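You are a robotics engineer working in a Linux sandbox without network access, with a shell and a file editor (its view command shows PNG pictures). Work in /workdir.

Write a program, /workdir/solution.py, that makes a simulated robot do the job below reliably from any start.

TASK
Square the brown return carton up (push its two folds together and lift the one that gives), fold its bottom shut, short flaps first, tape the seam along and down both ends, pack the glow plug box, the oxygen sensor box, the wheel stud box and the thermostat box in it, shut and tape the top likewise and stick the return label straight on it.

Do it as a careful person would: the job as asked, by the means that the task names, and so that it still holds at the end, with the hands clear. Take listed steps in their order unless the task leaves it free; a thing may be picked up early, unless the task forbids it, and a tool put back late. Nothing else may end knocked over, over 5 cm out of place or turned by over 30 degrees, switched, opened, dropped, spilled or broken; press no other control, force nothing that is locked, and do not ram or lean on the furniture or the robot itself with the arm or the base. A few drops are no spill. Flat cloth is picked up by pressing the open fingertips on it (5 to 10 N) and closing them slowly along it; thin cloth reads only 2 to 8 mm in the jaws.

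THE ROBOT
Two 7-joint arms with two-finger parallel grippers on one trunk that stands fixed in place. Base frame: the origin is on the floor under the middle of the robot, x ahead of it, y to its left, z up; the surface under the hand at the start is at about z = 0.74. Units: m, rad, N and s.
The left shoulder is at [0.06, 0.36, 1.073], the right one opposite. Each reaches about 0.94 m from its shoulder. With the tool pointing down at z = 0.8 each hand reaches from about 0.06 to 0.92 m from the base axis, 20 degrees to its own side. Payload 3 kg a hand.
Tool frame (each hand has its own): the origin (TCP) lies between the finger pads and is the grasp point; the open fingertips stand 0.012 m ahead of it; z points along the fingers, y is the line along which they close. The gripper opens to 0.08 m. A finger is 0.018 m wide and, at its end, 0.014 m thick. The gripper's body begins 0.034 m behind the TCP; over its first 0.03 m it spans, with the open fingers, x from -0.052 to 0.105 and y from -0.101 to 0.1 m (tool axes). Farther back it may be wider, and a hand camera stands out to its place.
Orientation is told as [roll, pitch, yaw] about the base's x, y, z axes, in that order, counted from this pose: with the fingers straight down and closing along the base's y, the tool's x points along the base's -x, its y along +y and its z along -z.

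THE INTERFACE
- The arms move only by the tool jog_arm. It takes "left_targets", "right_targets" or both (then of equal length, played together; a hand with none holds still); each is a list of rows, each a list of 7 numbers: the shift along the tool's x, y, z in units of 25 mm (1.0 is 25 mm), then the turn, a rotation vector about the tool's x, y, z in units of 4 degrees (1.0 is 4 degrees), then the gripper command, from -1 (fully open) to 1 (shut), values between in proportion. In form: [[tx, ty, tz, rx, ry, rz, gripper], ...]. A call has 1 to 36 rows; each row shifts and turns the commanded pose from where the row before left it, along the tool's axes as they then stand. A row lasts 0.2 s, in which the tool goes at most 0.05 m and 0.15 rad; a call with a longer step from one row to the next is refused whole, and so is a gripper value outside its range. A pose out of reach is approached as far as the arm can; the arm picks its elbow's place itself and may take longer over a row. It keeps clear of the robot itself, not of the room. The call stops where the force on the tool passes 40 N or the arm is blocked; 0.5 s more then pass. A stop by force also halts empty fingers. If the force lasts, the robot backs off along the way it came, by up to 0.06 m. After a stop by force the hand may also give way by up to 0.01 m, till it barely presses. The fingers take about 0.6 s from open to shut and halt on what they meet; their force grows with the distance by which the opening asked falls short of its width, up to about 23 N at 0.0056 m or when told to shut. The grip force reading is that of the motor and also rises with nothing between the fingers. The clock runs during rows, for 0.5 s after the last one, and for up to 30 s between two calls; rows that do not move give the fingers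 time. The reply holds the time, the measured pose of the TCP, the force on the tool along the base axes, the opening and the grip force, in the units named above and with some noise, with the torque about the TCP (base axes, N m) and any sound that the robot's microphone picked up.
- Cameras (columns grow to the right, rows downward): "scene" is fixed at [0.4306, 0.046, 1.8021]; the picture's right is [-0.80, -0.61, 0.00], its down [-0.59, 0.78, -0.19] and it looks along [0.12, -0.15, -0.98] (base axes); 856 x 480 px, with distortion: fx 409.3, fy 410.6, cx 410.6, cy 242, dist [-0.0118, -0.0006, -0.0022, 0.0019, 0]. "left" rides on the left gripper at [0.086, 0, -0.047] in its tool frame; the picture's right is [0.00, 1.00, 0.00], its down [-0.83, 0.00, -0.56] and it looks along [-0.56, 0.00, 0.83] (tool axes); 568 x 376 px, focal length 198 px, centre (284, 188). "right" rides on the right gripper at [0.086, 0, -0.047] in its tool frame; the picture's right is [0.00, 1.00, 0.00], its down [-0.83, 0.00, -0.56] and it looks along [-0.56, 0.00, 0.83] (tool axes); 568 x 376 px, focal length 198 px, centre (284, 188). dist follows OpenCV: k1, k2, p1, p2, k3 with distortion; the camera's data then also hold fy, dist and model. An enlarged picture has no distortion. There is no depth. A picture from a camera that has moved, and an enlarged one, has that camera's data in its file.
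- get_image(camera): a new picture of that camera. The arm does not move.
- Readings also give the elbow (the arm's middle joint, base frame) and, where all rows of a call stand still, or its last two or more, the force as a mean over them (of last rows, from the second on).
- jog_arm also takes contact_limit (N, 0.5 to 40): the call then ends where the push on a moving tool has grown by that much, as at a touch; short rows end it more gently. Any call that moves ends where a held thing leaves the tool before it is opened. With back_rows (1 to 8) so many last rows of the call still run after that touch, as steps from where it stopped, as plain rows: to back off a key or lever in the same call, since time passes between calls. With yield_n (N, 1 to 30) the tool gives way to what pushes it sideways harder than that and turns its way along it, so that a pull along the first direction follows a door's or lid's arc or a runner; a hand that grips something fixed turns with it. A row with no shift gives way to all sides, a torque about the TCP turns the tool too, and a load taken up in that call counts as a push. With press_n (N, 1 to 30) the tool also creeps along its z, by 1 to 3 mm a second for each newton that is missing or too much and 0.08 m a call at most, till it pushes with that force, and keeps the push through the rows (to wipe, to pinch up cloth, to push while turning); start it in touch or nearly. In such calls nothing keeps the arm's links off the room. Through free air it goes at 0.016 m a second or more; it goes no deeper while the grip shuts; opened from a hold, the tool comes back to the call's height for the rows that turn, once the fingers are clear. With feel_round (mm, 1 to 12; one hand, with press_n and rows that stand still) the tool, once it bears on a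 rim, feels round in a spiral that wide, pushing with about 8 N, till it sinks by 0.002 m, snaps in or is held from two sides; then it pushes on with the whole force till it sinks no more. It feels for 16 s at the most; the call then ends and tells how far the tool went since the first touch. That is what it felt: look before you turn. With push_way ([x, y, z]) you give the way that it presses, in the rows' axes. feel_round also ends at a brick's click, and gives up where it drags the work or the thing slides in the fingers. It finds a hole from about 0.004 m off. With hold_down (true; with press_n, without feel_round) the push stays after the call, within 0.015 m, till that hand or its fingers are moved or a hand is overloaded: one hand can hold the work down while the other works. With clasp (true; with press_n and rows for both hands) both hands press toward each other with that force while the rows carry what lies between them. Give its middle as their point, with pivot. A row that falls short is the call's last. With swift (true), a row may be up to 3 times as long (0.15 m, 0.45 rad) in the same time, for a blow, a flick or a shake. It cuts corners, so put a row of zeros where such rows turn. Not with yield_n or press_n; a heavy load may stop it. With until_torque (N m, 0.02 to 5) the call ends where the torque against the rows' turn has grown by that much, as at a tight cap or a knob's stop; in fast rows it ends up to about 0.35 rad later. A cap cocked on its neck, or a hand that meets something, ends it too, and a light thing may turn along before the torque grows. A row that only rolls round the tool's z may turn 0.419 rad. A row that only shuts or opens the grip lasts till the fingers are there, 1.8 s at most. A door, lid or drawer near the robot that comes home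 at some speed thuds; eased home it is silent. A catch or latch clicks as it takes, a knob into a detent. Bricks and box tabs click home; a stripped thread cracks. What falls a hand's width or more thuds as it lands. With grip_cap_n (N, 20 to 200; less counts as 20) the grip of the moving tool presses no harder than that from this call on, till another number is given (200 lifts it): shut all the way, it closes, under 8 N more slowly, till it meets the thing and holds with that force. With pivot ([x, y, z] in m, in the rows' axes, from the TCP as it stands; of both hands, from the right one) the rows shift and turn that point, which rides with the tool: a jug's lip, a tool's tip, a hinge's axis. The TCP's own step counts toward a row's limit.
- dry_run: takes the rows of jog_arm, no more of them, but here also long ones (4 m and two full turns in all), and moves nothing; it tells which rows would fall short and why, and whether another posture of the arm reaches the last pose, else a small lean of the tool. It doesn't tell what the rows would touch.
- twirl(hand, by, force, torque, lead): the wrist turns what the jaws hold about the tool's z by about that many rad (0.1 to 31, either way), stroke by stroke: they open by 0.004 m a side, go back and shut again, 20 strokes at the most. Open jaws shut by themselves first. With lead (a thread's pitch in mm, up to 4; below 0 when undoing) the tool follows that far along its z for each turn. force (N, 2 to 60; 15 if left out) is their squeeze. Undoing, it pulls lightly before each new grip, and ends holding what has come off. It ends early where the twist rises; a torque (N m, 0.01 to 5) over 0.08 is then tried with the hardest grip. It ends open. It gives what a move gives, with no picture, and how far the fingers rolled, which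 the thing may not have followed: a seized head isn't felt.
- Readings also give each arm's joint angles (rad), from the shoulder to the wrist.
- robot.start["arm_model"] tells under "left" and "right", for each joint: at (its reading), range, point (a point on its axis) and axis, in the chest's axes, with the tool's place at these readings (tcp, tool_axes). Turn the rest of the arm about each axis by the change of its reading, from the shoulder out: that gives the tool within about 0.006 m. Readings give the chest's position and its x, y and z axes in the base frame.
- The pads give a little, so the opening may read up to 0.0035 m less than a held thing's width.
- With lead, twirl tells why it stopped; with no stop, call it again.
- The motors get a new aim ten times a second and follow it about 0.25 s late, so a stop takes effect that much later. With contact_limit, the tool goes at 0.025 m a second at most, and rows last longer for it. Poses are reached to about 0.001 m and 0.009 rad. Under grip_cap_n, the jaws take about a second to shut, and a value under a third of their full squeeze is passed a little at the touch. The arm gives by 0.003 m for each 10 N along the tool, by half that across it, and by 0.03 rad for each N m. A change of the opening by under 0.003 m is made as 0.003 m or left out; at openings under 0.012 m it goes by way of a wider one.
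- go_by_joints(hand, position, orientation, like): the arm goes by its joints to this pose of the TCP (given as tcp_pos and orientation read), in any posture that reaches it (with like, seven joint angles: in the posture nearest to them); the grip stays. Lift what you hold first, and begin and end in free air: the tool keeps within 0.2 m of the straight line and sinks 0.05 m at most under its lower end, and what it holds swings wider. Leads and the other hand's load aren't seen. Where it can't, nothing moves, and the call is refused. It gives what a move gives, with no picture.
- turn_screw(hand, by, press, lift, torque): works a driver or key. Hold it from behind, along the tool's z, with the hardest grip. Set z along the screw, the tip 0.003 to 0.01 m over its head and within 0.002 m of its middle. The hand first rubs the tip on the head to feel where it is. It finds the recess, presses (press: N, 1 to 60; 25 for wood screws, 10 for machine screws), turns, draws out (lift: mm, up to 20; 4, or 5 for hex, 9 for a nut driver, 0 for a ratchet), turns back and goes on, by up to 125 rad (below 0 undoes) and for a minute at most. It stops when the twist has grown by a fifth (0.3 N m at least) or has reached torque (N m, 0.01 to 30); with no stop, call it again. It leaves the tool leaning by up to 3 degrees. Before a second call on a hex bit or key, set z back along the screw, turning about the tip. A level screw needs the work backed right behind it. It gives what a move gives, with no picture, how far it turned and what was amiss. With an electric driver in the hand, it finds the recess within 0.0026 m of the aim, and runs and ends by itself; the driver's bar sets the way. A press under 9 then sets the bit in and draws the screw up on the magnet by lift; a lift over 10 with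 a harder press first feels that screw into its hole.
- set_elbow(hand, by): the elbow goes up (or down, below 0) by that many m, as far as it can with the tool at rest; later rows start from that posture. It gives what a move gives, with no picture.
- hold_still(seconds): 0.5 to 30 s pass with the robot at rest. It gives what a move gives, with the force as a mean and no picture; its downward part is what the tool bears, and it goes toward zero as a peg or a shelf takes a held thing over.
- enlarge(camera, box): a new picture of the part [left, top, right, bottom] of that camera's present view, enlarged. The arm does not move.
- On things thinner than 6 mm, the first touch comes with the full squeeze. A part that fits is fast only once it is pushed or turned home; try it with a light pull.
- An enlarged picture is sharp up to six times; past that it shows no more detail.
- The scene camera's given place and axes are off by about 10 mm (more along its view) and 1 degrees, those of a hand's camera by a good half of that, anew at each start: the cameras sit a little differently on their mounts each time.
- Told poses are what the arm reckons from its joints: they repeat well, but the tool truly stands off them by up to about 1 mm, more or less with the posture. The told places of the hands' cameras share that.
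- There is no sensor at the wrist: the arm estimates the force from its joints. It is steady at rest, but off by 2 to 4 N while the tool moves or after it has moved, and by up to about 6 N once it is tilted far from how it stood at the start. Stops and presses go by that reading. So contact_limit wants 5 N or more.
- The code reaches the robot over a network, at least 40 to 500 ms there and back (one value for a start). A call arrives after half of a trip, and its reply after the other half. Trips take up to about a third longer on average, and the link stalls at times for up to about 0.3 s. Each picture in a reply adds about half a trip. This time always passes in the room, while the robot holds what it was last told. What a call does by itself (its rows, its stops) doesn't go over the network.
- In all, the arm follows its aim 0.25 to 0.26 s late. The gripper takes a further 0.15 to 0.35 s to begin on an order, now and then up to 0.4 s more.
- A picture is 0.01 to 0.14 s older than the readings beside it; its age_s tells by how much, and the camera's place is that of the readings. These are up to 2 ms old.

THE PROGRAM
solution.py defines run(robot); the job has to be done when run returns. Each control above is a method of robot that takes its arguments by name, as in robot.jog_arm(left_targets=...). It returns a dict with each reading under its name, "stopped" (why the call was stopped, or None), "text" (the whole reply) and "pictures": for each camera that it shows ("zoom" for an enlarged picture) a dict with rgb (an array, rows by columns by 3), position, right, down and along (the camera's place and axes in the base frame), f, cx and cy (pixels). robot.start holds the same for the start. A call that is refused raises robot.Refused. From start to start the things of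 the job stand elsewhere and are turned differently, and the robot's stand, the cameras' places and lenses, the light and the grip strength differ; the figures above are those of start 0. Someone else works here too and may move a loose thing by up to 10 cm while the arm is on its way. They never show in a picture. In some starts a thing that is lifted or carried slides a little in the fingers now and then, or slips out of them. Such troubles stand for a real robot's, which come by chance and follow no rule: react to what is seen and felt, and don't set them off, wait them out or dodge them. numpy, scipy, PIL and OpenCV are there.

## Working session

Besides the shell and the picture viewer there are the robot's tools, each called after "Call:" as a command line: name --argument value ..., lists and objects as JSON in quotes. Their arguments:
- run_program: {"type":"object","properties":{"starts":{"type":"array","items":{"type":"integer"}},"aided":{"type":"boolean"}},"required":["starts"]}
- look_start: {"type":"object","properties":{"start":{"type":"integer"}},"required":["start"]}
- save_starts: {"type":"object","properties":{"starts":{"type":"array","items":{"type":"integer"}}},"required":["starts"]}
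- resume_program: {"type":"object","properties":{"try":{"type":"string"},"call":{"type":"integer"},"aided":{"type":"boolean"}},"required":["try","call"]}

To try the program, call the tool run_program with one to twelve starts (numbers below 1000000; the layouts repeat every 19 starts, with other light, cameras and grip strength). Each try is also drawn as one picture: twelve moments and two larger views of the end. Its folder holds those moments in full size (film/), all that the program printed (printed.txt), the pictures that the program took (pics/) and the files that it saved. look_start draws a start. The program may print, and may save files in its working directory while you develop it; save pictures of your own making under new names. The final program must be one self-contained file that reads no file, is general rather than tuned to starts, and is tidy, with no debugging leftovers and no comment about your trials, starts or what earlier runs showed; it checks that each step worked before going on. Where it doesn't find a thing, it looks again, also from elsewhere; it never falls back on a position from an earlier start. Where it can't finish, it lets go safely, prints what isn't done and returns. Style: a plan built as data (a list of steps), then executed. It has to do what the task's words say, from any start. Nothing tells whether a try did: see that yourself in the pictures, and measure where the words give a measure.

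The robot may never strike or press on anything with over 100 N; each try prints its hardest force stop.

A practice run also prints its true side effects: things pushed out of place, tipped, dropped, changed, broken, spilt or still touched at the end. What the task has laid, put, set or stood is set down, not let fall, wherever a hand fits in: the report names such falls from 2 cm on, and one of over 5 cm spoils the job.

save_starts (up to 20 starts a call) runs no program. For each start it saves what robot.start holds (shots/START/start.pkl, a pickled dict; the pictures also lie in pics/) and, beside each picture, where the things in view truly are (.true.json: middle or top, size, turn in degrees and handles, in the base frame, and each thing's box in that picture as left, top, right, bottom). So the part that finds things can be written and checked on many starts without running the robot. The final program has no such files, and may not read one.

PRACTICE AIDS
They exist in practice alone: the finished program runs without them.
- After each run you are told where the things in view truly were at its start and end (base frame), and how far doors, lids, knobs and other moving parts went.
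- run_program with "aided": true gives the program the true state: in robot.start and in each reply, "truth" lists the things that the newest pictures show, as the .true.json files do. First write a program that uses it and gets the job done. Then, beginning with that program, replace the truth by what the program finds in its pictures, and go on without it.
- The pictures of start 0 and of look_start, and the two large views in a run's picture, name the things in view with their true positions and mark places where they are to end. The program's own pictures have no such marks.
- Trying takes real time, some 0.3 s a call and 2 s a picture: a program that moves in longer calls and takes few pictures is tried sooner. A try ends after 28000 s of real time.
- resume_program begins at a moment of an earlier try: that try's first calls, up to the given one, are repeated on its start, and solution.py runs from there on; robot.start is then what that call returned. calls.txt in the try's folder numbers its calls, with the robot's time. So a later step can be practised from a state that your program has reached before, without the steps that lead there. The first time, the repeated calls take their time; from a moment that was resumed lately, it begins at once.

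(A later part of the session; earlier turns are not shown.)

```bash
cd /workdir/src; cat c_4things.py
```

```text
# ---------------------------------------------------------------- taking things and setting them down


def grip(job, hand, grasp, widths, force=GENTLE):
    """Comes down on a thing from just above, grips it and lifts it a little."""
    arms = job.arms
    arms.move(**{hand: grasp}, step=0.012, contact_limit=10)
    keep(job, hand, 'grasp')
    arms.move(**{hand: grasp.opened(0.0)}, grip_cap_n=force)
    say(job, 'grip', [hand])
    if not any(-0.004 < arms.gap(hand) - width < 0.003 for width in widths):
        raise Trouble('the fingers did not get a proper hold')
    job.taken_from[hand] = grasp if hand == 'left' else gun_grasp(job.gun)
    arms.move(**{hand: grasp.opened(0.0).raised(0.03)}, step=0.01)


def set_down(job, hand, pose, height):
    arms = job.arms
    arms.travel(height, **{hand: pose.opened(0.0).raised(0.025)}, step=0.03)
    arms.move(**{hand: pose.opened(0.0)}, step=0.005, contact_limit=9, must=False)
    say(job, 'set down', [hand])
    arms.move(**{hand: arms.aim[hand].opened(pose.gap)})
    del job.taken_from[hand]
    lift_hands(job, 0.1, hand)


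def hover_over_box(job, name, others, *styles):
    """Brings the left hand over a box and makes sure that it is still there; gives the grasp for it."""
    arms, seen = job.arms, None
    for _ in range(5):
        grasp, room = best_grasp(job.boxes[name], job.things(name) + others, *styles)
        if room < 0:
            raise Trouble(f'there is no room to take the {name}')
        above = grasp.raised(0.07).opened(OPEN)
        if seen and np.linalg.norm(above.p - arms.aim['left'].p) < 0.01 and np.linalg.norm(rotvec(above.R.T @ arms.aim['left'].R)) < 8 * D:
            return grasp
        arms.travel(0.25, left=above)
        seen = find_box(look(job, 'left'), name, job.boxes[name].frame.o)
        check(job, name, seen, 'hover room %.0f' % (room * 1000))
        if seen is None:
            break
        job.boxes[name] = seen
    locate_box(job, name)
    raise Trouble(f'the {name} was not where it had been seen')


def make_room(job):
    """Sets aside the boxes that are in the way of the work or too close to be taken."""
    sweep = whole_sweep(job)
    for _ in range(8):
        name = next_to_move(job, sweep)
        if name is None:
            return
        grasp = hover_over_box(job, name, [] if job.state == 'flat' else open_carton(job.carton), *ANY_GRASP)
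        there, pose = free_spot(job, name, grasp, sweep)
        grip(job, 'left', grasp, there.size)
        set_down(job, 'left', pose, there.size[2] + 0.1)
        job.boxes[name] = there
        locate_box(job, name)
    raise Trouble('the boxes are still in the way')


def pack(job, name):
    """Sets a box down in the first row of the carton that has room; at the ends the hand rolls to clear the rim."""
    if name not in job.boxes:
        return
    arms, berth = job.arms, BERTHS[name]
    grasp = hover_over_box(job, name, open_carton(job.carton), berth[:2])
    size = job.boxes[name].size
    grip(job, 'left', grasp, size)
    width = arms.gap('left')
    for y, roll in berth.rows:
        def at(z, share, gap=None):
            return inside_pose(job.carton, berth.x, y * share, z, berth.pitch, roll * share, gap)

        down = FLOOR * (2 if roll else 1) + size[2] * cos(roll) + width / 2 * sin(abs(roll)) + 0.0015
        arms.travel(0.26, left=at(0.26, 0), step=0.03)
        keep(job, 'left', 'held')
        arms.move(left=[at(0.2, 0.3), at(down + 0.07, 1)], step=0.02)
        arms.move(left=at(down, 1), step=0.008, contact_limit=12, must=False)
        reached = arms.pose('left').p[2] - TABLE
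        say(job, 'in %.0f' % ((reached - down) * 1000), ['left'])
        if reached - down + size[2] < 0.086:
            for gap in (width + 0.008, width + 0.024) if roll else (width + 0.009,):
                arms.move(left=at(reached, 1, gap))
        arms.move(left=[at(down + 0.07, 1), at(0.25, 0)], step=0.02)
        if not arms.holds('left'):
            del job.taken_from['left']
            locate_box(job, name)
            break
    if name in job.boxes:
        raise Trouble(f'the {name} is not in the carton')


# ---------------------------------------------------------------- the tape

def turn_elbow_out(job):
    """Brings the right arm into the one posture from which it reaches all of the tape's way."""
    arms = job.arms
    if np.abs(arms.joints('right') - WAY_TO_TAPING[-1])[:5].max() > 0.75:
        log('   posture', np.round(arms.joints('right'), 1))
        arms.travel(0.2, right=arms.pose_at('right', WAY_TO_TAPING[0]), step=0.03)
        for angles in WAY_TO_TAPING:
            arms.take_posture('right', angles)


def take_gun(job):
    job.arms.straighten('right')
    turn_elbow_out(job)
    for _ in range(4):
        view = look_at(job, 'right', job.gun.at(-0.02, 0), 0.27, job.gun.yaw, 0)
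        for seen in (find_gun(view, spot) for spot in hub_spots(view)):
            check(job, 'tape gun', seen, 'hover')
            if seen and agree(seen, job.gun, play=5):
                job.arms.move(right=[gun_grasp(seen).raised(0.09), gun_grasp(seen).raised(0.05)])
                return grip(job, 'right', gun_grasp(seen), [0.023], FIRM)
        locate_gun(job)
    raise Trouble('the tape gun is not where it seems to be')


def guide_gun(job, *way, step=0.008):
    """Moves the roller through spots (y, z, tilt); tells whether tape was heard coming off."""
    job.arms.move(right=[gun_pose(job.carton, *spot) for spot in way], step=step, swing=0.07)
    return 'rip' in job.arms.heard


def tape_wall(job, side, start, end, tilt):
    """Presses the roller on an end wall till the tape takes, and rolls it from one height to another."""
    def roll_to(z, depth, step):
        return guide_gun(job, (side * (LENGTH + ROLLER_RADIUS - depth), z, tilt), step=step)

    roll_to(start, -0.012, 0.012)
    free = job.arms.force('right')
    for depth in np.arange(-0.005, 0.018, 0.0025):
        took = roll_to(start, depth, 0.004)
        if took or side * (job.arms.force('right') - free) @ job.carton.R[:, 1] > 6:
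            break
    log('  wall d=%.1f F=%.1f' % (depth * 1000, side * (job.arms.force('right') - free) @ job.carton.R[:, 1]), took)
    took |= roll_to(start, depth + 0.002, 0.004)
    return [took, roll_to(end, depth + 0.003, 0.006)]


def tape_seam(job, rim, start, end):
    """Rolls along the seam in short stretches, keeping up the pressure."""
    arms = job.arms
    z = rim + ROLLER_RADIUS + 0.012
    guide_gun(job, (start, z, 10))
    free = arms.force('right')[2]
    z -= bear_down(job, TAPE_FORCE, 0.03, 'right')['right']
    took = []
    for y in np.linspace(start, end, 4)[1:]:
        z -= np.clip((TAPE_FORCE - arms.force('right')[2] + free) / 3500, -0.002, 0.002)
        took.append(guide_gun(job, (y, z, 10), step=0.006))
        log('  seam z=%.1f F=%.1f' % ((z - rim - ROLLER_RADIUS) * 1000, arms.force('right')[2] - free), took[-1], end='')
    log()
    return took


def hold_carton(job, pose):
    job.arms.move(left=pose.raised(0.008), step=0.008)
    bear_down(job, 11, 0.025, 'left')
    say(job, 'hold', ['left'])


def tape(job, end):
    """Runs one strip up the right end wall, along the seam and down the left end wall, while the left hand holds the carton."""
    if job.state in job.taped:
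        return
    true_up(job, end)
    take_gun(job)
    arms, carton, rim = job.arms, job.carton, RIM[end]
    top, wall = rim + ROLLER_RADIUS, LENGTH + ROLLER_RADIUS
    arms.travel(rim + 0.13, left=seam_pose(carton, rim + 0.08))
    arms.raise_elbow('left')
    hold_carton(job, seam_pose(carton, rim))
    arms.travel(0.085, right=gun_pose(carton, -wall - 0.09, 0.08, -50), step=0.03)
    say(job, 'beside', ['right'])
    turn_elbow_out(job)
    keep(job, 'right', 'held')
    guide_gun(job, (-wall - 0.04, rim - 0.03, -50), step=0.02)
    took = tape_wall(job, -1, rim - 0.042, rim - 0.006, -50)
    guide_gun(job, (-wall - 0.004, rim + 0.002, -50), (-wall, top + 0.012, -25))
    took += tape_seam(job, rim, -0.116, -0.035)
    ways = [pinning_way(carton, rim, *spot) for spot in PINNING]
    arms.move(left=[seam_pose(carton, rim + 0.04), ways[0][0]])
    took += tape_seam(job, rim, -0.035, 0.116)
    guide_gun(job, (0.120, top + 0.01, 10), (wall, top + 0.007, 40), (wall + 0.01, rim + 0.004, 70))
    *over, pin = next((way for way in ways if arms.reaches(left=way + [way[-1].raised(-0.01)])), ways[-1])
    arms.move(left=over)
    hold_carton(job, pin)
    took += tape_wall(job, 1, rim - 0.008, rim - 0.043, 70)
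    guide_gun(job, (wall + 0.015, rim - 0.043, 70))
    arms.move(left=over[::-1])
    park(job, 'left')
    guide_gun(job, (wall + 0.05, rim - 0.01, 70), (wall + 0.12, rim + 0.02, 70), step=0.012)
    log('  heard', arms.heard, np.int32(took))
    if all(took):
        job.taped.add(end + ' taped')
    guide_gun(job, (wall + 0.06, rim + 0.07, 55), (0.08, rim + 0.06, 10), (-0.2, rim + 0.06, 0), step=0.03)
    set_down(job, 'right', gun_grasp(job.gun), 0.2)
    arms.straighten('right')
    if not all(took):
        raise Trouble('the tape did not take all along')


def obstacles(job):
    return job.things() + [Block(job.carton, (2 * WIDTH + 0.02, 2 * LENGTH + 0.02, RIM[job.state.split()[0]] + 0.06))]


def suits(job, pose):
    """Whether the right hand can take this pose."""
    return (wrist_room('right', pose) > 15 and reach_room('right', pose) > 0.015 and clearance([pose, pose.raised(0.06)], obstacles(job)) > 0.005
            and hand_points(pose)[:, 2].min() > TABLE)


def locate_fallen_gun(job):
    def find(_, spot):
        views = [close_up(job, 'right', look_at(job, 'right', spot, 0.42, *side), spot, 0.22) for side in ((0, 15), (60, -10), (-50, -10))]
        return find_fallen_gun(views, spot)
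    return locate(job, 'tape gun', 'right', job.gun.toward(job.carton, 0.3).o, red_spots, find, 0.4)


def clear_height(job, goal, load, least):
    """The least height at which the right hand and its load, as points in its frame, get to the goal past everything."""
    def room(height):
        way = job.arms.arc('right', goal, height)[1:-1]
        return room_for(np.vstack([np.vstack([PALM, load]) @ pose.R.T + pose.p for pose in way]), obstacles(job))
    return next((height for height in least + np.arange(0, 0.26, 0.05) if room(height) > 0.01), least + 0.26)


def carry_gun_home(job, gun):
    home = gun_grasp(job.gun)
    job.arms.travel(0.36, right=gun_grasp(gun).raised(0.05))
    grip(job, 'right', gun_grasp(gun), [0.023], FIRM)
    set_down(job, 'right', home, clear_height(job, home, (GUN_POINTS - HANDLE) @ GUN_GRASP, 0.07))


def turn_gun_over(job, gun, grasp):
    """Lifts the gun by its handle's end till it hangs, takes it to its place and lets it sink there with the hub up."""
    arms, yaw = job.arms, 180 * (grasp.R[:, 1] @ gun.R[:, 1] < 0)
    places = [job.gun.shifted(0, y, by) for by in (0, -20, 20, -40, 40, -60, 60) for y in (0, -0.06)]
    place = next((place for place in places if suits(job, laying_pose(place, yaw, 0).opened(0.046))), None)
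    if place is None:
        raise Trouble('there is no room to turn the tape gun over')
    arms.travel(0.36, right=grasp.moved(grasp.R[:, 2] * -0.05))
    grip(job, 'right', grasp, [0.023])
    foot, hanging = gun.p + gun.R @ [ROLLER[0], HANDLE_END[1], 0], axes(-UP, grasp.R[:, 1])
    rise = Rotation.align_vectors([UP], [grasp.p - foot])[0].as_rotvec()
    way = [within_reach('right', Pose(foot + turn(rise * share) @ (grasp.p - foot), hanging)) for share in (0.25, 0.5, 0.75, 1)]
    arms.move(right=way + [within_reach('right', way[-1].raised(0.025))], step=0.02)
    say(job, 'hangs', ['right']); snap(job, show=('gun',))
    way = [within_reach('right', laying_pose(place, yaw, angle)) for angle in range(90, -1, -10)]
    height = clear_height(job, way[0], lattice([-0.06, 0.06], [-0.07, 0.07], [0.1, 0.2, 0.29]), 0.325)
    arms.travel(height, right=within_reach('right', way[0].raised(0.025)), step=0.02)
    snap(job, show=('gun',))
    arms.move(right=way, step=0.015)
    say(job, 'laid', ['right'])
    arms.move(right=way[-1].opened(0.046))
    lift_hands(job, 0.1, 'right')


def nudge_gun(job, gun):
    """Presses the fingertips on the roll and draws it aside: a gun that stands on edge tips over, a hemmed-in one comes free."""
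    face = gun.R[:, 2]
    ways = [-face * [1, 1, 0], face * [1, 1, 0]] if abs(face[2]) < 0.3 else [turn(UP * yaw * D) @ EX for yaw in range(0, 360, 30)]

    def merit(way):
        there = gun.p + 0.1 * way
        return (min(room_for(GUN_POINTS @ gun.R.T + there, obstacles(job)), 0.0 if len(ways) == 2 else 0.12) - 0.01 * way @ face
                - max(0, job.front + 0.06 - there[0]) - max(0, job.ends['right'] + 0.06 - there[1]) - 0.05 * np.linalg.norm(there - job.gun.o))

    way = 0.1 * max(ways, key=merit)
    top = gun.p + gun.R @ [0.036, 0.009, 0] + UP * (0.053 * np.hypot(*face[:2]) + 0.028 * abs(face[2]) + 0.012)
    leans = [turn(np.cross(UP, way) * 10 * lean * D) @ upright(yaw) for lean in (0, 20, 35) for yaw in (0, 45, -45, 90, -90, 135)]
    pose = next((pose for pose in (Pose(top - R[:, 2] * TIP, R, 0.0) for R in leans) if suits(job, pose)), None)
    if pose is None:
        raise Trouble('the hand does not get at the tape gun')
    job.arms.travel(0.36, right=pose.raised(0.02))
    job.arms.move(right=pose, step=0.008)
    bear_down(job, 10, 0.03, 'right')
    job.arms.move(right=within_reach('right', job.arms.aim['right'].moved(way)), step=0.008)
    say(job, 'nudged', ['right'])
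    lift_hands(job, 0.05, 'right')


def fetch_gun(job):
    """Finds the tape gun after it has slipped, and lays it back in its place."""
    for _ in range(7):
        job.taken_from['right'] = gun_grasp(job.gun)
        gun = locate_fallen_gun(job)
        lying = Frame(gun.p, np.arctan2(gun.R[1, 0], gun.R[0, 0]) / D) if gun.R[2, 2] > cos(10) and gun.p[2] < TABLE + 0.04 else None
        grasps = [grasp for grasp in end_grasps(gun) if abs(gun.R[2, 1]) < sin(35) and suits(job, grasp)]
        if lying and np.linalg.norm(lying.o - job.gun.o) < 0.025 and abs(wrap(lying.yaw - job.gun.yaw)) < 15:
            del job.taken_from['right']
            return
        if lying and suits(job, gun_grasp(lying)):
            carry_gun_home(job, lying)
        elif grasps:
            turn_gun_over(job, gun, grasps[0])
        else:
            nudge_gun(job, gun)
        job.arms.straighten('right')
    raise Trouble('the tape gun is not back in its place')


# ---------------------------------------------------------------- the label

def take_label(job):
    arms = job.arms
    locate_label(job)
    label = job.label
    arms.travel(0.25, left=label_pose(label, -0.10, 0.2, 0.024))
    arms.move(left=label_pose(label, -0.07, 0.082, 0.024), step=0.02)
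    arms.move(left=label_pose(label, -0.040, 0.075, 0.024), step=0.008)
    arms.move(left=label_pose(label, -0.038, 0.091, 0.024), step=0.005)
    arms.move(left=label_pose(label, -0.038, 0.091, 0.0), grip_cap_n=FIRM)
    say(job, 'label', ['left'])
    arms.move(left=[label_pose(label, x, z, 0.0) for x, z in ((-0.048, 0.1), (-0.06, 0.13))], step=0.005)
    arms.move(left=label_pose(label, -0.06, 0.22, 0.0), step=0.012)


def dab(job, spot, x, y):
    """Presses a spot of the label down with the right hand's fingertips."""
    job.arms.move(right=[job.arms.aim['right'].at_height(LID + 0.04), dab_pose(spot, x, y, LID + 0.025), dab_pose(spot, x, y, LID + 0.005)], step=0.015)
    sunk = bear_down(job, 8, 0.016, 'right')
    say(job, 'dab %.1f' % (sunk['right'] * 1000))


def stick_label(job):
    """Lays the label's free end on the near flap, pins it, lets go of the other end and presses all of it down."""
    arms, spot = job.arms, job.carton.shifted(-0.043, 0.006, -90)
    take_label(job)
    arms.travel(0.25, left=label_pose(spot, -0.004, LID + 0.11, 0.0), step=0.025)
    look_at_label = bring(job, right=lookout_pose('right', spot.at(0.12, 0, LID), 0.4)), look(job, 'right'), look(job, 'left')
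    arms.move(left=label_pose(spot, -0.004, LID + 0.075, 0.0), step=0.01)
    arms.move(left=[label_pose(spot, x, LID + z, 0.0, tilt) for x, z, tilt in ((-0.022, 0.05, 43), (-0.031, 0.03, 46))], step=0.004)
    arms.travel(0.25, right=dab_pose(spot, 0.1, 0, LID + 0.06))
    dab(job, spot, 0.042, 0)
    arms.move(left=label_pose(spot, -0.027, LID + 0.035, 0.014, 46))
    arms.move(left=label_pose(spot, -0.085, LID + 0.033, 0.014, 46), step=0.004)
    park(job, 'left')
    for x, y in ((0.01, 0), (-0.02, 0), (-0.045, 0.02), (-0.045, -0.02), (0.045, -0.02), (0.045, 0.02)):
        dab(job, spot, x, y)
    middle = spot.at(0, 0, LID)
    seen = find_label(close_up(job, 'right', look_at(job, 'right', middle, 0.42), middle, 0.13), middle, LID)
    log('label', seen and (np.round(spot.local(seen.o) * 1000), wrap(seen.yaw - spot.yaw, 180)))
    if seen is None or abs(wrap(seen.yaw - spot.yaw, 180)) > 7:
        raise Trouble('the label does not lie straight on the carton')
```

```bash
cd /workdir/src; cat c_3carton.py c_9plan.py z_dev.py t0.py t5.py
```

```text
# ---------------------------------------------------------------- shaping the carton

def both(make, values):
    return {hand: [make(hand, v) for v in values] for hand in SIDE}


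def lift_hands(job, by, *hands):
    job.arms.move(**{hand: job.arms.aim[hand].raised(by) for hand in hands or SIDE})


def bear_down(job, force, most, *hands):
    """Lowers the hands till each presses with about that force; gives how far each went."""
    arms, sunk = job.arms, dict.fromkeys(hands, 0.0)
    free = {hand: arms.force(hand)[2] for hand in hands}
    while True:
        missing = {hand: force - arms.force(hand)[2] + free[hand] for hand in hands}
        steps = {hand: min(0.003, lack / 3500) for hand, lack in missing.items() if lack > 2}
        if not steps:
            return sunk
        sunk = {hand: sunk[hand] + steps.get(hand, 0) for hand in hands}
        if max(sunk.values()) > most:
            raise Trouble('there is nothing firm under the fingers')
        arms.move(**{hand: arms.aim[hand].raised(-step) for hand, step in steps.items()})


def slide_blank(job):
    """Presses both hands on the flat carton and draws it to where it is to be squared up."""
    arms, goal = job.arms, job.blank_goal
    for _ in range(3):
        blank = job.blank
        if np.linalg.norm(blank.o - goal.o) < 0.01 and abs(blank.yaw - goal.yaw) < 2.5:
            return
        lean = next((lean for lean in (0, 10, 20) if reach_room('left', sliding_pose(blank, 'left', 0, lean)) > 0.02), 30)
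        arms.travel(0.18, **{hand: sliding_pose(blank, hand, 0.04, lean) for hand in SIDE})
        arms.move(**{hand: sliding_pose(blank, hand, 0.018, lean) for hand in SIDE}, step=0.008)
        sunk = bear_down(job, 12, 0.02, *SIDE)
        say(job, f'press {np.round(list(sunk.values()), 3)}')
        arms.move(**both(lambda hand, k: sliding_pose(blank.toward(goal, k), hand, 0.018 - sunk[hand], lean), (0.25, 0.5, 0.75, 1)),
                  step=0.012, swing=0.04)
        lift_hands(job, 0.06)
        locate_blank(job)
    raise Trouble('the flat carton does not follow the hands')


def square_up(job):
    """Pushes the two folds together, lifts the right one, and bends the tube past square so that it stays open."""
    slide_blank(job)
    arms, blank = job.arms, job.blank
    job.carton = blank.shifted(0, -SHIFT - 0.01)
    left, right = squaring_poses(blank, 2, -0.008)
    arms.travel(0.16, left=left.raised(0.04), right=right.raised(0.04))
    arms.move(left, right.at_height(0.014), step=0.01, contact_limit=10)
    arms.move(*map(list, zip(*(squaring_poses(blank, *stage) for stage in PUSHING))), step=0.004)
    for stage in LIFTING:
        if not arms.move(*squaring_poses(blank, *stage), step=0.006, must=False):
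            arms.move(*squaring_poses(blank, *stage), step=0.003)
        log(np.int32(np.round([*arms.force('left')[1:], *arms.force('right')[1:]])), end='')
    for press in (-0.03, -0.008, -0.004, -0.001, 0.002, 0.005):
        arms.move(right=hook_pose(blank, 95, press), step=0.004)
        if arms.force('right')[2] > 8:
            break
    say(job, f'hook{press}')
    away = arms.aim['left'].moved(blank.R @ [0, 0.05, 0.07])
    arms.move(left=[away, away.moved(blank.R @ [0, 0.17, 0.13])], step=0.025)
    arms.move(right=[hook_pose(blank, angle, press) for angle in (105, 115, 125, 132)], step=0.012)
    say(job, 'over', ['right'])
    arms.wait(6)
    arms.move(right=[hook_pose(blank, angle, press - 0.003) for angle in (125, 115, 105, 95)] + [hook_pose(blank, 85, -0.012)], step=0.015)
    arms.move(right=arms.aim['right'].moved(blank.R @ [0, -0.06, 0.03]))


def quarter_roll(job, grips, below, ahead, goal, drawn_by):
    """Rolls the held carton a quarter turn over its far edge, which is drawn to its place by that angle."""
    edges = job.carton.shifted(ahead, 0), goal.shifted(-below, 0)

    def at(hand, angle, lift):
        frame = edges[0].toward(edges[1], min(1, angle / drawn_by)).shifted(below * sin(angle) - ahead * cos(angle), 0)
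        return rolled_pose(frame, below * cos(angle) + ahead * sin(angle) + lift, angle, grips[hand])

    job.arms.move(**{hand: [at(hand, angle, 0.004) for angle in range(0, 91, 10)] for hand in grips}, step=0.012, swing=0.07)
    job.carton = goal
    job.arms.move(**{hand: at(hand, 90, -0.001) for hand in grips}, step=0.003)
    say(job, 'down', list(grips))


def stand_up(job, ahead):
    """Takes the lying carton by a near short flap and stands it on the station with that end up."""
    arms = job.arms

    def at(gap, back):
        return rolled_pose(job.carton, WIDTH, 0, pinch_pose(gap, back))

    arms.travel(0.27, left=Pose(at(0.05, 0.06).at_height(0.25).p, job.carton.R @ upright(180, 45), 0.05))
    arms.move(left=[at(0.05, 0.04).raised(0.06), at(0.05, 0.035)])
    arms.move(left=at(0.05, 0.0), step=0.012)
    arms.move(left=at(0.0, 0.0), grip_cap_n=FIRM)
    say(job, 'pinch', ['left'])
    if not 0.0015 < arms.gap('left') < 0.007:
        raise Trouble('the flap is not between the fingers')
    goal = job.station.shifted(-0.008, 0, -3) if job.state == 'tube' else job.station.shifted(0, 0, 3.5)
    quarter_roll(job, {'left': pinch_pose(0.0)}, WIDTH, ahead, goal, 50)
    for back in (0.0, 0.06):
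        arms.move(left=rolled_pose(job.carton, ahead, 90, pinch_pose(0.04, back)), step=0.02)
    arms.straighten('left')


def lay_down(job):
    """Clasps the end walls of the standing carton and lays it down with its open end toward the robot."""
    arms = job.arms

    def at(hand, off, lift=0.0):
        return rolled_pose(job.carton, MIDDLE_TO_FLAP_END + lift, 0, clasp_pose(hand, off))

    arms.straighten(*SIDE)
    arms.travel(0.26, **{hand: at(hand, 0.04, 0.06) for hand in SIDE})
    arms.move(**both(at, (0.02,)))
    arms.move(**both(at, (0.002, -0.005)), step=0.005)
    say(job, 'clasp')
    if (arms.force('left') - arms.force('right')) @ job.carton.R[:, 1] < 6:
        raise Trouble('the carton is not between the hands')
    quarter_roll(job, {hand: clasp_pose(hand, -0.005) for hand in SIDE}, MIDDLE_TO_FLAP_END, WIDTH, job.lying_place, 90)
    arms.move(**both(lambda hand, off: rolled_pose(job.carton, WIDTH, 90, clasp_pose(hand, off)), (0.003, 0.012)), step=0.005)
    arms.move(**{hand: rolled_pose(job.carton, WIDTH + 0.06, 90, clasp_pose(hand, 0.05)) for hand in SIDE})
    arms.straighten(*SIDE)


def true_up(job, end):
    """Turns the standing carton back onto the station, if need be, by closing in on both end walls."""
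    arms, (ahead, aside, _) = job.arms, job.station.local(job.carton.o)
    if abs(job.carton.yaw - job.station.yaw) < 5 and abs(aside) < 0.015:
        return
    goal = job.station.shifted(ahead, 0)

    def at(frame, off, z=RIM[end] - 0.025):
        return {hand: seam_pose(frame, z, side * (LENGTH + 0.008 + off), 25 * side) for hand, side in SIDE.items()}

    arms.travel(RIM[end] + 0.12, **at(job.carton, 0.025, RIM[end] + 0.03))
    arms.move(**at(job.carton, 0.012), step=0.02)
    for off in (0.005, 0.0, 0.015):
        arms.move(**at(goal, off), step=0.005, swing=0.04)
    leave_flaps(job)
    job.carton = goal
    see_carton(job, job.state)


def way_under(pose):
    """The way in along the fingers to a pose at a flap."""
    return [pose.moved(pose.R[:, 2] * -0.06), pose]


def come_to_flaps(job, rim, poses):
    job.arms.travel(rim + 0.15, **{hand: way_under(pose)[0] for hand, pose in poses.items()})
    job.arms.move(**poses, step=0.025)


def leave_flaps(job, *hands):
    job.arms.move(**{hand: within_reach(hand, job.arms.aim[hand].moved(job.carton.R @ [0, 0.06 * SIDE[hand], 0.09])) for hand in hands or SIDE})


def fold_short_flaps(job, end, start, depth, seconds):
    """Bends both short flaps in, so far and so long that they spring back only a little."""
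    arms, rim = job.arms, RIM[end]

    def at(hand, angle):
        return folding_pose(job.carton, hand, 'short', rim, angle)

    come_to_flaps(job, rim, {hand: at(hand, start) for hand in SIDE})
    arms.move(**both(at, np.linspace(start, depth, 13)), step=0.01)
    say(job, 'short')
    arms.wait(seconds)
    arms.move(**both(at, (depth - 15, 90, 70, 50)), step=0.01)
    leave_flaps(job)


def fold_long_bottom_flaps(job):
    true_up(job, 'bottom')
    arms, rim = job.arms, RIM['bottom']

    def at(hand, angle):
        return folding_pose(job.carton, hand, 'long', rim, angle)

    come_to_flaps(job, rim, {hand: at(hand, -25) for hand in SIDE})
    arms.move(**both(at, (-10, 5, 20, 40, 60, 75, 90)), step=0.01)
    say(job, 'long')
    arms.wait(8)
    arms.move(**both(at, (70, 45, 35)), step=0.012)
    leave_flaps(job)


def top_flap_poses(carton, hand, *angles):
    return [folding_pose(carton, hand, 'long', RIM['top'], angle, {'left': 0.015, 'right': 0.04}[hand]) for angle in angles]


def fold_far_top_flap(job):
    """The left hand keeps the short flaps down till the far long flap lies on them."""
    true_up(job, 'top')
    arms, carton, rim = job.arms, job.carton, RIM['top']
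    under, = top_flap_poses(carton, 'right', -54)
    arms.straighten(*SIDE)
    arms.travel(0.25, left=keeper_pose(carton, 0.24), right=within_reach('right', under.moved(carton.R @ [0, -0.14, 0.1])))
    arms.move(left=keeper_pose(carton.shifted(0.014, 0), 0.17), step=0.02)
    arms.move(left=[keeper_pose(carton.shifted(x, 0), rim + z) for x, z in ((0.014, 0.036), (0.005, 0.016), (0.001, -0.004))], step=0.008)
    snap(job, show=('carton',))
    arms.move(right=way_under(under), step=0.02)
    arms.move(right=top_flap_poses(carton, 'right', *range(-45, 76, 10)), step=0.01)
    say(job, 'far80')
    way_out = (-0.016, 0.005, 0.135, 8), (-0.02, 0.02, 0.162, 15), (-0.05, 0.05, 0.195, 15), (-0.06, 0.14, 0.23, 10)
    arms.move(left=[keeper_pose(carton.shifted(x, y), z, roll) for x, y, z, roll in way_out], step=0.02)
    arms.move(right=top_flap_poses(carton, 'right', 90), step=0.006)
    arms.wait(3)
    arms.move(right=top_flap_poses(carton, 'right', 70, 45, 25), step=0.012)
    leave_flaps(job, 'right')


def fold_near_top_flap(job):
    """The right hand presses the far flap shut, and with it the short ones, while the left folds the near one."""
    arms, carton = job.arms, job.carton
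    (under,), (far, *shutting) = top_flap_poses(carton, 'left', -64), top_flap_poses(carton, 'right', 25, 45, 70, 90)
    come_to_flaps(job, RIM['top'], {'right': far})
    arms.move(right=shutting + [shutting[-1].raised(-0.01)], step=0.008)
    arms.travel(0.22, left=under.moved(carton.R @ [-0.025, 0.14, 0.03]))
    arms.move(left=[under.moved(carton.R @ [-0.01, 0.04, 0]), under], step=0.02)
    arms.move(left=top_flap_poses(carton, 'left', *range(-50, 101, 10)), step=0.01)
    say(job, 'near')
    arms.wait(6)
    arms.move(**{hand: top_flap_poses(carton, hand, 70, 45, 25) for hand in SIDE}, step=0.012)
    leave_flaps(job)


def splay_flaps(job):
    """Bends the top flaps outward, to give the hand room for packing."""
    arms = job.arms
    for kind, far in SPLAY.items():
        def at(hand, angle):
            return splay_pose(job.carton, hand, kind, max(angle, -far[hand]))

        arms.travel(0.25, **{hand: at(hand, 15).raised(0.06) for hand in SIDE})
        arms.move(**both(at, (15,)), step=0.02)
        arms.move(**both(at, (0, -15, -30, -45, -60, -78, -100)), step=0.01)
        say(job, 'splay')
        arms.wait(2)
        arms.move(**both(at, (-55, -35, -20)), step=0.012)
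        leave_flaps(job)


# ---------------------------------------------------------------- the plan

TRIES = 10
Step = namedtuple('Step', 'name action arguments result')
PLAN = [
    Step('check the cameras', calibrate, (), None),
    Step('find the things', survey, (), None),
    Step('choose where to work', lay_out_work, (), None),
    Step('square the carton up', square_up, (), 'tube'),
    Step('stand it bottom up', stand_up, (MIDDLE_TO_FLAP_END,), 'bottom open'),
    Step('fold the short bottom flaps', fold_short_flaps, ('bottom', -25, 150, 10), 'bottom half shut'),
    Step('fold the long bottom flaps', fold_long_bottom_flaps, (), 'bottom folded'),
    Step('tape the bottom', tape, ('bottom',), 'bottom taped'),
    Step('lay the carton on its side', lay_down, (), 'on its side'),
    Step('stand it on its bottom', stand_up, (MIDDLE_TO_SHUT,), 'top open'),
    Step('open the top wide', splay_flaps, (), 'top wide open'),
    *(Step('pack the ' + name, pack, (name,), 'top wide open') for name in BOXES),
    Step('fold the short top flaps', fold_short_flaps, ('top', -58, 108, 1), 'top half shut'),
    Step('fold the far top flap', fold_far_top_flap, (), 'one flap left'),
    Step('fold the near top flap', fold_near_top_flap, (), 'top folded'),
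    Step('tape the top', tape, ('top',), 'top taped'),
    Step('stick the label on', stick_label, (), 'top taped'),
]


def way_out(hand, pose):
    """Up from the work; a hand that lies flat first draws back along its fingers."""
    back = pose.moved(pose.R[:, 2] * (-0.05 if pose.R[2, 2] > -cos(40) else 0.0))
    return [back, within_reach(hand, back.at_height(max(back.p[2] - TABLE, 0.33)))]


def let_go(job):
    """Backs the hands out of the work, puts back what they still hold and parks them."""
    arms = job.arms
    arms.resync()
    carrying = [hand for hand in job.taken_from if arms.holds(hand)]
    arms.move(**{hand: arms.aim[hand].opened(arms.gap(hand) + 0.025 if arms.holds(hand) and hand not in carrying else None) for hand in SIDE}, must=False)
    ways = {hand: way_out(hand, arms.aim[hand]) for hand in SIDE}
    if not arms.move(**ways, step=0.02, must=False):
        for hand in ('left', 'right', 'left'):
            arms.move(**{hand: ways[hand][-1].moved(EY * 0.04 * SIDE[hand])}, step=0.02, must=False)
    for hand in SIDE:
        if hand in carrying:
            set_down(job, hand, job.taken_from[hand], CARRYING[hand])
        arms.straighten(hand)
        park(job, hand)
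    job.taken_from.pop('left', None)


def carry_out(job, step, before, again):
    if again:
        let_go(job)
    if 'right' in job.taken_from:
        fetch_gun(job)
    if not step.result:
        return step.action(job)
    if again and before == 'flat':
        locate_blank(job)
    elif again:
        see_carton(job, before, step.result)
    make_room(job)
    if job.state == before or step.action in (tape, fold_short_flaps):
        step.action(job, *step.arguments)
        see_carton(job, *({before, step.result} - {'flat'}))
    if job.state != step.result:
        raise Trouble('the carton is as it was')


def attempt(job, step):
    before = job.state
    for tries in range(TRIES):
        try:
            carry_out(job, step, before, tries > 0)
            return True
        except (Trouble, job.robot.Refused) as trouble:
            print(f'{step.name}: {trouble}')
            log('TROUBLE', trouble)
            tired(job, step, trouble)
            snap(job, f'trouble{job.robot.n}', (job.carton or Frame((0.6, -0.1), 0)).at(0, 0, 0.1), 0.7, show=('carton', 'box', 'gun'))
    return False


def run(robot):
    job = Job(robot)
    for number, step in enumerate(PLAN):
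        if not attempt(job, step):
            print('Not done: ' + '; '.join(step.name for step in PLAN[number:]))
            try:
                let_go(job)
            except (Trouble, robot.Refused) as trouble:
                print(f'The hands are not parked: {trouble}')
            return
    print('The carton is packed, taped and labelled.')


# ---------------------------------------------------------------- DEV
import pickle, traceback
ARM_MODEL = {'left': {'axis': [[0.0, 0.0, -1.0], [0.2298, 0.9732, 0.0], [0.0344, -0.0081, -0.9994], [0.309, 0.9511, 0.0029], [-0.8424, 0.2722, 0.4651], [0.3071, 0.9517, -0.0007], [0.0015, 0.0003, 1.0]], 'point': [[0.06, 0.36, 0.0], [0.06, 0.36, 0.0], [0.0491, 0.3626, 0.3158], [0.1275, 0.3371, 0.3187], [0.4874, 0.2205, 0.2132], [0.4874, 0.2205, 0.2132], [0.571, 0.1934, 0.106]], 'at': [0.23178, -0.03543, 0.08238, 2.08986, 0.00419, 1.08839, 0.31398], 'tcp': [0.5709, 0.1934, 0.006], 'tool_axes': [[-1.0, -0.0018, 0.0015], [-0.0018, 1.0, -0.0003], [-0.0015, -0.0003, -1.0]]}, 'right': {'axis': [[0.0, 0.0, 1.0], [-0.0637, 0.998, 0.0], [-0.1539, -0.0098, 0.988], [-0.1337, 0.991, -0.011], [0.8572, 0.1101, -0.5032], [-0.1268, 0.9919, 0.001], [-0.0025, 0.0007, -1.0]], 'point': [[0.06, -0.36, 0.0], [0.06, -0.36, 0.0], [0.0114, -0.3631, 0.3122], [0.0921, -0.3521, 0.3249], [0.4623, -0.3035, 0.203], [0.4623, -0.3035, 0.203], [0.5493, -0.2922, 0.0958]], 'at': [0.0637, -0.15481, 0.07121, 2.25252, 0.01379, 1.04598, 0.12689], 'tcp': [0.5491, -0.2922, -0.0042], 'tool_axes': [[-1.0, -0.0002, 0.0025], [-0.0002, 1.0, 0.0007], [-0.0025, 0.0007, -1.0]]}}
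KEEP = True
def log(*a, **k):
    with open('log.txt', 'a') as f: print(*a, file=f, **k)
class Spy:
    """Counts calls, logs moves."""
    def __init__(s, robot): s._r = robot; s.n = 0; s.Refused = robot.Refused; s.start = dict(robot.start); s.start.setdefault('arm_model', ARM_MODEL); s.truth = {}; s.k = 0; s.read = {}; s.tag = ''; s.note(robot.start)
    def note(s, o):
        for t in o.get('truth') or []:
            n = t['name'].replace('brown return ', ''); old = s.truth.get(n); s.truth[n] = t
            if old and 'centre' in t and (n == 'carton' and not s.tag.startswith(('square', 'stand', 'lay')) or 'carton' not in n) and not any(0.001 < r.get(h+'_finger_gap', 0) and r[h+'_gripper_force'] > 8 for h in SIDE for r in (o, s.read)) and 'label' not in s.tag and np.linalg.norm(np.subtract(t['centre'], old['centre'])) > 0.012 and not ('box' in n and t['centre'][1] < -0.06):
                log(f'#{s.n}   MOVED', n, np.int32(np.subtract(t['centre'], old['centre'])*1000), round(t['yaw']-old['yaw']))
    def __getattr__(s, name):
        def call(**kw):
            try: o = getattr(s._r, name)(**kw)
            except s.Refused as e: log('   REFUSED', name, str(e)[:200]); raise
            s.n += 1; s.note(o); s.last = o
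            if 'left_tcp_pos' in o: s.read = o
            if name in ('get_image', 'enlarge') and KEEP:
                d = {k: v for k, v in {**s.read, **o}.items() if k != 'pictures'}; (p,) = o['pictures'].values(); d['pic'] = dict(p, rgb=cv2.imencode('.png', p['rgb'])[1]); d['kw'] = kw; d['all'] = dict(s.truth); d['tag'] = s.tag
                pickle.dump(d, open(f'p{s.n:04d}.pkl', 'wb'))
            extra = [l for l in o['text'].split('\n') if l and not l.startswith(('t:', 'left_', 'right_', 'chest', 'stops so', 'left joints allow', 'right joints allow', 'every row', 'heard: rip'))]
            if extra and name not in ('get_image', 'enlarge', 'set_elbow'): log(f'#{s.n}   !{name}', ' | '.join(x.split('; the commanded')[0].replace('the force on the tool', 'F').replace('(the readings are from after the stop)', '') for x in extra)[:200])
            return o
        return call
def say(job, tag, hands=('left', 'right')):
    A = job.arms; s = f'#{job.robot.n} t={A.now["t"]:.0f} {tag}'
    for h in hands:
        e = (A.pose(h).p-A.aim[h].p)*1000
        s += f' | {h[0]} e={np.round(e).astype(int).tolist()} F={np.round(A.force(h)).astype(int).tolist()} g={A.gap(h)*1000:.1f}' + (f'/{A.now[h+"_gripper_force"]:.0f}' if 0.001 < A.gap(h) < 0.07 else '')
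    log(s.replace(', ', ','), '@@', *[np.round(A.now[h+'_joint angles'], 1).tolist() for h in hands])
def snap(job, name=None, at=None, size=0.5, cam='scene', show=('carton',)):
    R = job.robot
    o = R.get_image(camera=cam); p = o['pictures'][cam]; T = o.get('truth') or []
    if at is not None and name:
        d = at-p['position']; z = d@p['along']; u, v = p['cx']+p['f']*(d@p['right'])/z, p['cy']+p['f']*(d@p['down'])/z; half = p['f']*size/2/z; H, W = p['rgb'].shape[:2]
        p = R.enlarge(camera=cam, box=[int(x) for x in (max(0, u-half*W/H), max(0, v-half), min(W, u+half*W/H), min(H, v+half))])['pictures']['zoom']
    if name: cv2.imwrite(name+'.png', p['rgb'][:, :, ::-1] if cam == 'scene' else p['rgb'][::-1, ::-1, ::-1])
    s = []
    for t in T:
        n = t['name']
        if not any(w in n for w in show) or 'feeder' in n or ('inside' in n and 'inside' not in show): continue
        if 'now' in t:
            if abs(t['now']) > 2.5 and not n.endswith(('back wall', 'right wall')): s.append(''.join(w[0] for w in n.split()[3:])+'=%.0f' % t['now'])
        else:
            c = np.array(t.get('centre') or t['top']); c = job.carton.local(c) if getattr(job, 'carton', None) else c
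            if c[1] < 0.2 or 'box' not in n or 'all' in show: s.append(f"{n.replace('brown return ', '').replace('carton in', 'in').split()[0]}={np.round(c*1000).astype(int).tolist()}/{t['yaw']:.0f}/{t.get('tilt', '')}")
    log(f'#{R.n}   S', name or '', ' '.join(sorted(s)).replace(', ', ','))
def keep(job, hand, tag):
    R = job.robot; t = R.tag; R.tag = tag; R.get_image(camera=hand); R.tag = t; p = job.arms.pose(hand)
    for n, t in R.truth.items():
        if n in BOXES or 'gun' in n:
            d = (np.array(t['centre'])-p.p) @ p.R*1000
            if np.linalg.norm(d) < 70:
                if tag == 'grasp': R.rel = d
                elif np.abs(d-R.rel).max() > 4: log(f'#{R.n}   SLID', n, np.round(d-R.rel), 'tilt', t.get('tilt'))
def mark(job): log('RESUME', job.robot.n, 't=%.1f' % job.arms.now['t']); pickle.dump({k: plain(v) for k, v in vars(job).items() if k not in ('robot', 'arms', 'overview')}, open(f'job{job.robot.n}.pkl', 'wb'))
def plain(v):
    if isinstance(v, Frame): return f'Frame({v.o[:2].tolist()}, {float(v.yaw)})'
    if isinstance(v, Block): return f'Block({plain(v.frame)}, {v.size.tolist()}, {v.lean})'
    if isinstance(v, Pose): return f'Pose({v.p.tolist()}, np.array({v.R.tolist()}), {v.gap})'
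    if isinstance(v, np.ndarray): return f'np.array({v.tolist()})'
    if isinstance(v, tuple): return '(' + ''.join(plain(x) + ', ' for x in v) + ')'
    if isinstance(v, np.floating): return repr(float(v))
    if isinstance(v, dict): return '{' + ', '.join(f'{k!r}: {plain(x)}' for k, x in v.items()) + '}'
    return repr(v)
def check(job, name, found, note):
    t = job.robot.truth.get({'tape gun': 'red tape gun', 'flat carton': 'carton'}.get(name, name)); f = getattr(found, 'frame', found)
    s = f'#{job.robot.n}   see {name} {note or ""}'
    if f is None: return log(s, 'NONE')
    if isinstance(f, Pose): return log(s, 'from home', np.int32(job.gun.local(f.p)*1000), 'yaw %.0f tilt %.0f' % (np.arctan2(f.R[1, 0], f.R[0, 0])/D, np.arccos(f.R[2, 2])/D), t and ('err', np.int32((f.p-t['centre'])*1000).tolist(), t['tilt']))
    if note == 'packed': return log(s, t and (np.round(f.local(np.array(t['centre']))*1000), round(wrap(t['yaw']-f.yaw, 90)), t.get('tilt')))
    if name in BOXES and tuple(found.size) != BOXES[name]: s += ' FACE'
    if t:
        e = (f.o[:2]-t['centre'][:2])*1000; dy = wrap(f.yaw-t['yaw'], 90)
        if note == 'packed': s += f" z={(t['centre'][2]-TABLE)*1000:.0f} tilt={t.get('tilt', '')}"
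        if np.abs(e).max() > 3 or abs(dy) > 3 or note == 'packed' or 'FACE' in s: log(s, 'err', np.round(e), round(dy))
    elif note == 'packed' or 'FACE' in s: log(s)
def check_carton(job, state, carton=None, share=0, skew=0, angles=0):
    T = job.robot.truth; M = job.robot.__dict__.setdefault('fits', [])
    if carton is None:
        log([s for st, s, _ in M if st == state][0], 'fits', [('*' if st == state else '') + '%.3f' % sh for st, _, sh in M]); M.clear(); return
    s = f'#{job.robot.n}   {state}: {np.round(job.station.local(carton.o)[:2]*1000)} {carton.yaw-job.station.yaw:.0f} skew {skew*1000:.0f}'
    t = T.get('carton inside')
    if t:
        s += f" err {np.round((carton.o[:2]-(t.get('centre') or t['top'])[:2])*1000)} {wrap(carton.yaw-t['yaw'], 90):.1f} | "
        s += ' '.join(''.join(w[0] for w in n.split()[1:])+'=%.0f' % t['now'] for n, t in sorted(T.items()) if 'now' in t and abs(t['now']) > 2.5 and not n.endswith(('back wall', 'right wall')) and not ('top' in state and 'bottom' in n))
    M.append((state, s, share))
def tired(job, step, trouble):
    M = job.robot.__dict__.setdefault('fits', [])
    if M: log('  fits', [(st, round(sh, 3)) for st, _, sh in M], M[0][1]); M.clear()
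    key = step.name, str(trouble)[:22]; job.robot.seen = getattr(job.robot, '__dict__').get('seen', []) + [key]
    if job.robot.seen.count(key) >= 4 and 'left the tool' not in str(trouble): raise RuntimeError('TIRED')
_print = print
def print(*a, **k):
    if 'file' in k or a[0].startswith(('Not', 'The')): _print(*a, **k)
STATE = None
def run(robot):
    job = Job(Spy(robot))
    if STATE:
        for k, v in STATE.items(): setattr(job, k, eval(v))
    try: script(job)
    except Exception: log(traceback.format_exc()[-500:]); snap(job, 'fail', (job.carton or Frame((0.6, -0.1), 0)).at(0, 0, 0.1), 0.7, show=('carton', 'box', 'gun'))
    log('END', job.robot.n, 't=%.0f' % job.arms.now['t'])
def steps(job, first=0, last=99):
    for k, step in list(enumerate(PLAN))[first:last]:
        log('==', k, step.name, end=' '); mark(job); job.robot.tag = step.name
        if not attempt(job, step): let_go(job); raise Trouble('GAVE UP')
def script(job): steps(job)
def script(job):
    steps(job, 0, 3)
    arms = job.arms; rng = np.random.default_rng(int(abs(job.robot.start['pictures']['scene']['position'][0])*1e6))
    carton = job.carton = job.station; wall = LENGTH + ROLLER_RADIUS; job.state = 'bottom folded'
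    for k in range(3):
        log('== round', k)
        take_gun(job)
        arms.travel(0.085, right=gun_pose(carton, -wall - 0.09, 0.08, -50), step=0.03)
        log('beside', np.round(arms.joints('right'), 1), [arms.reaches(right=[gun_pose(carton, *s) for s in ((-wall - 0.04, rim - 0.03, -50), (-wall, rim - 0.042, -50), (-wall, rim + 0.024, -25), (-0.116, rim + 0.01, 10), (0.116, rim + 0.01, 10), (wall, rim+0.02, 40), (wall, rim-0.043, 70), (wall+0.12, rim+0.02, 70))]) for rim in RIM.values()])
        spot = [(-0.226, 0.08, -50), (-0.176, 0.156, -50), (-0.2, 0.2, 0), (-0.25, 0.12, 30)][rng.integers(4)]
        arms.move(right=gun_pose(carton, *spot), must=False); log('drop', spot)
        arms.move(right=arms.aim['right'].opened(0.05)); arms.wait(1)
        for n in range(4):
            try: let_go(job); fetch_gun(job); break
            except Trouble as e:
                log('TROUBLE', e); snap(job, show=('gun',))
                if 'nowhere' in str(e) or n == 3: return
```

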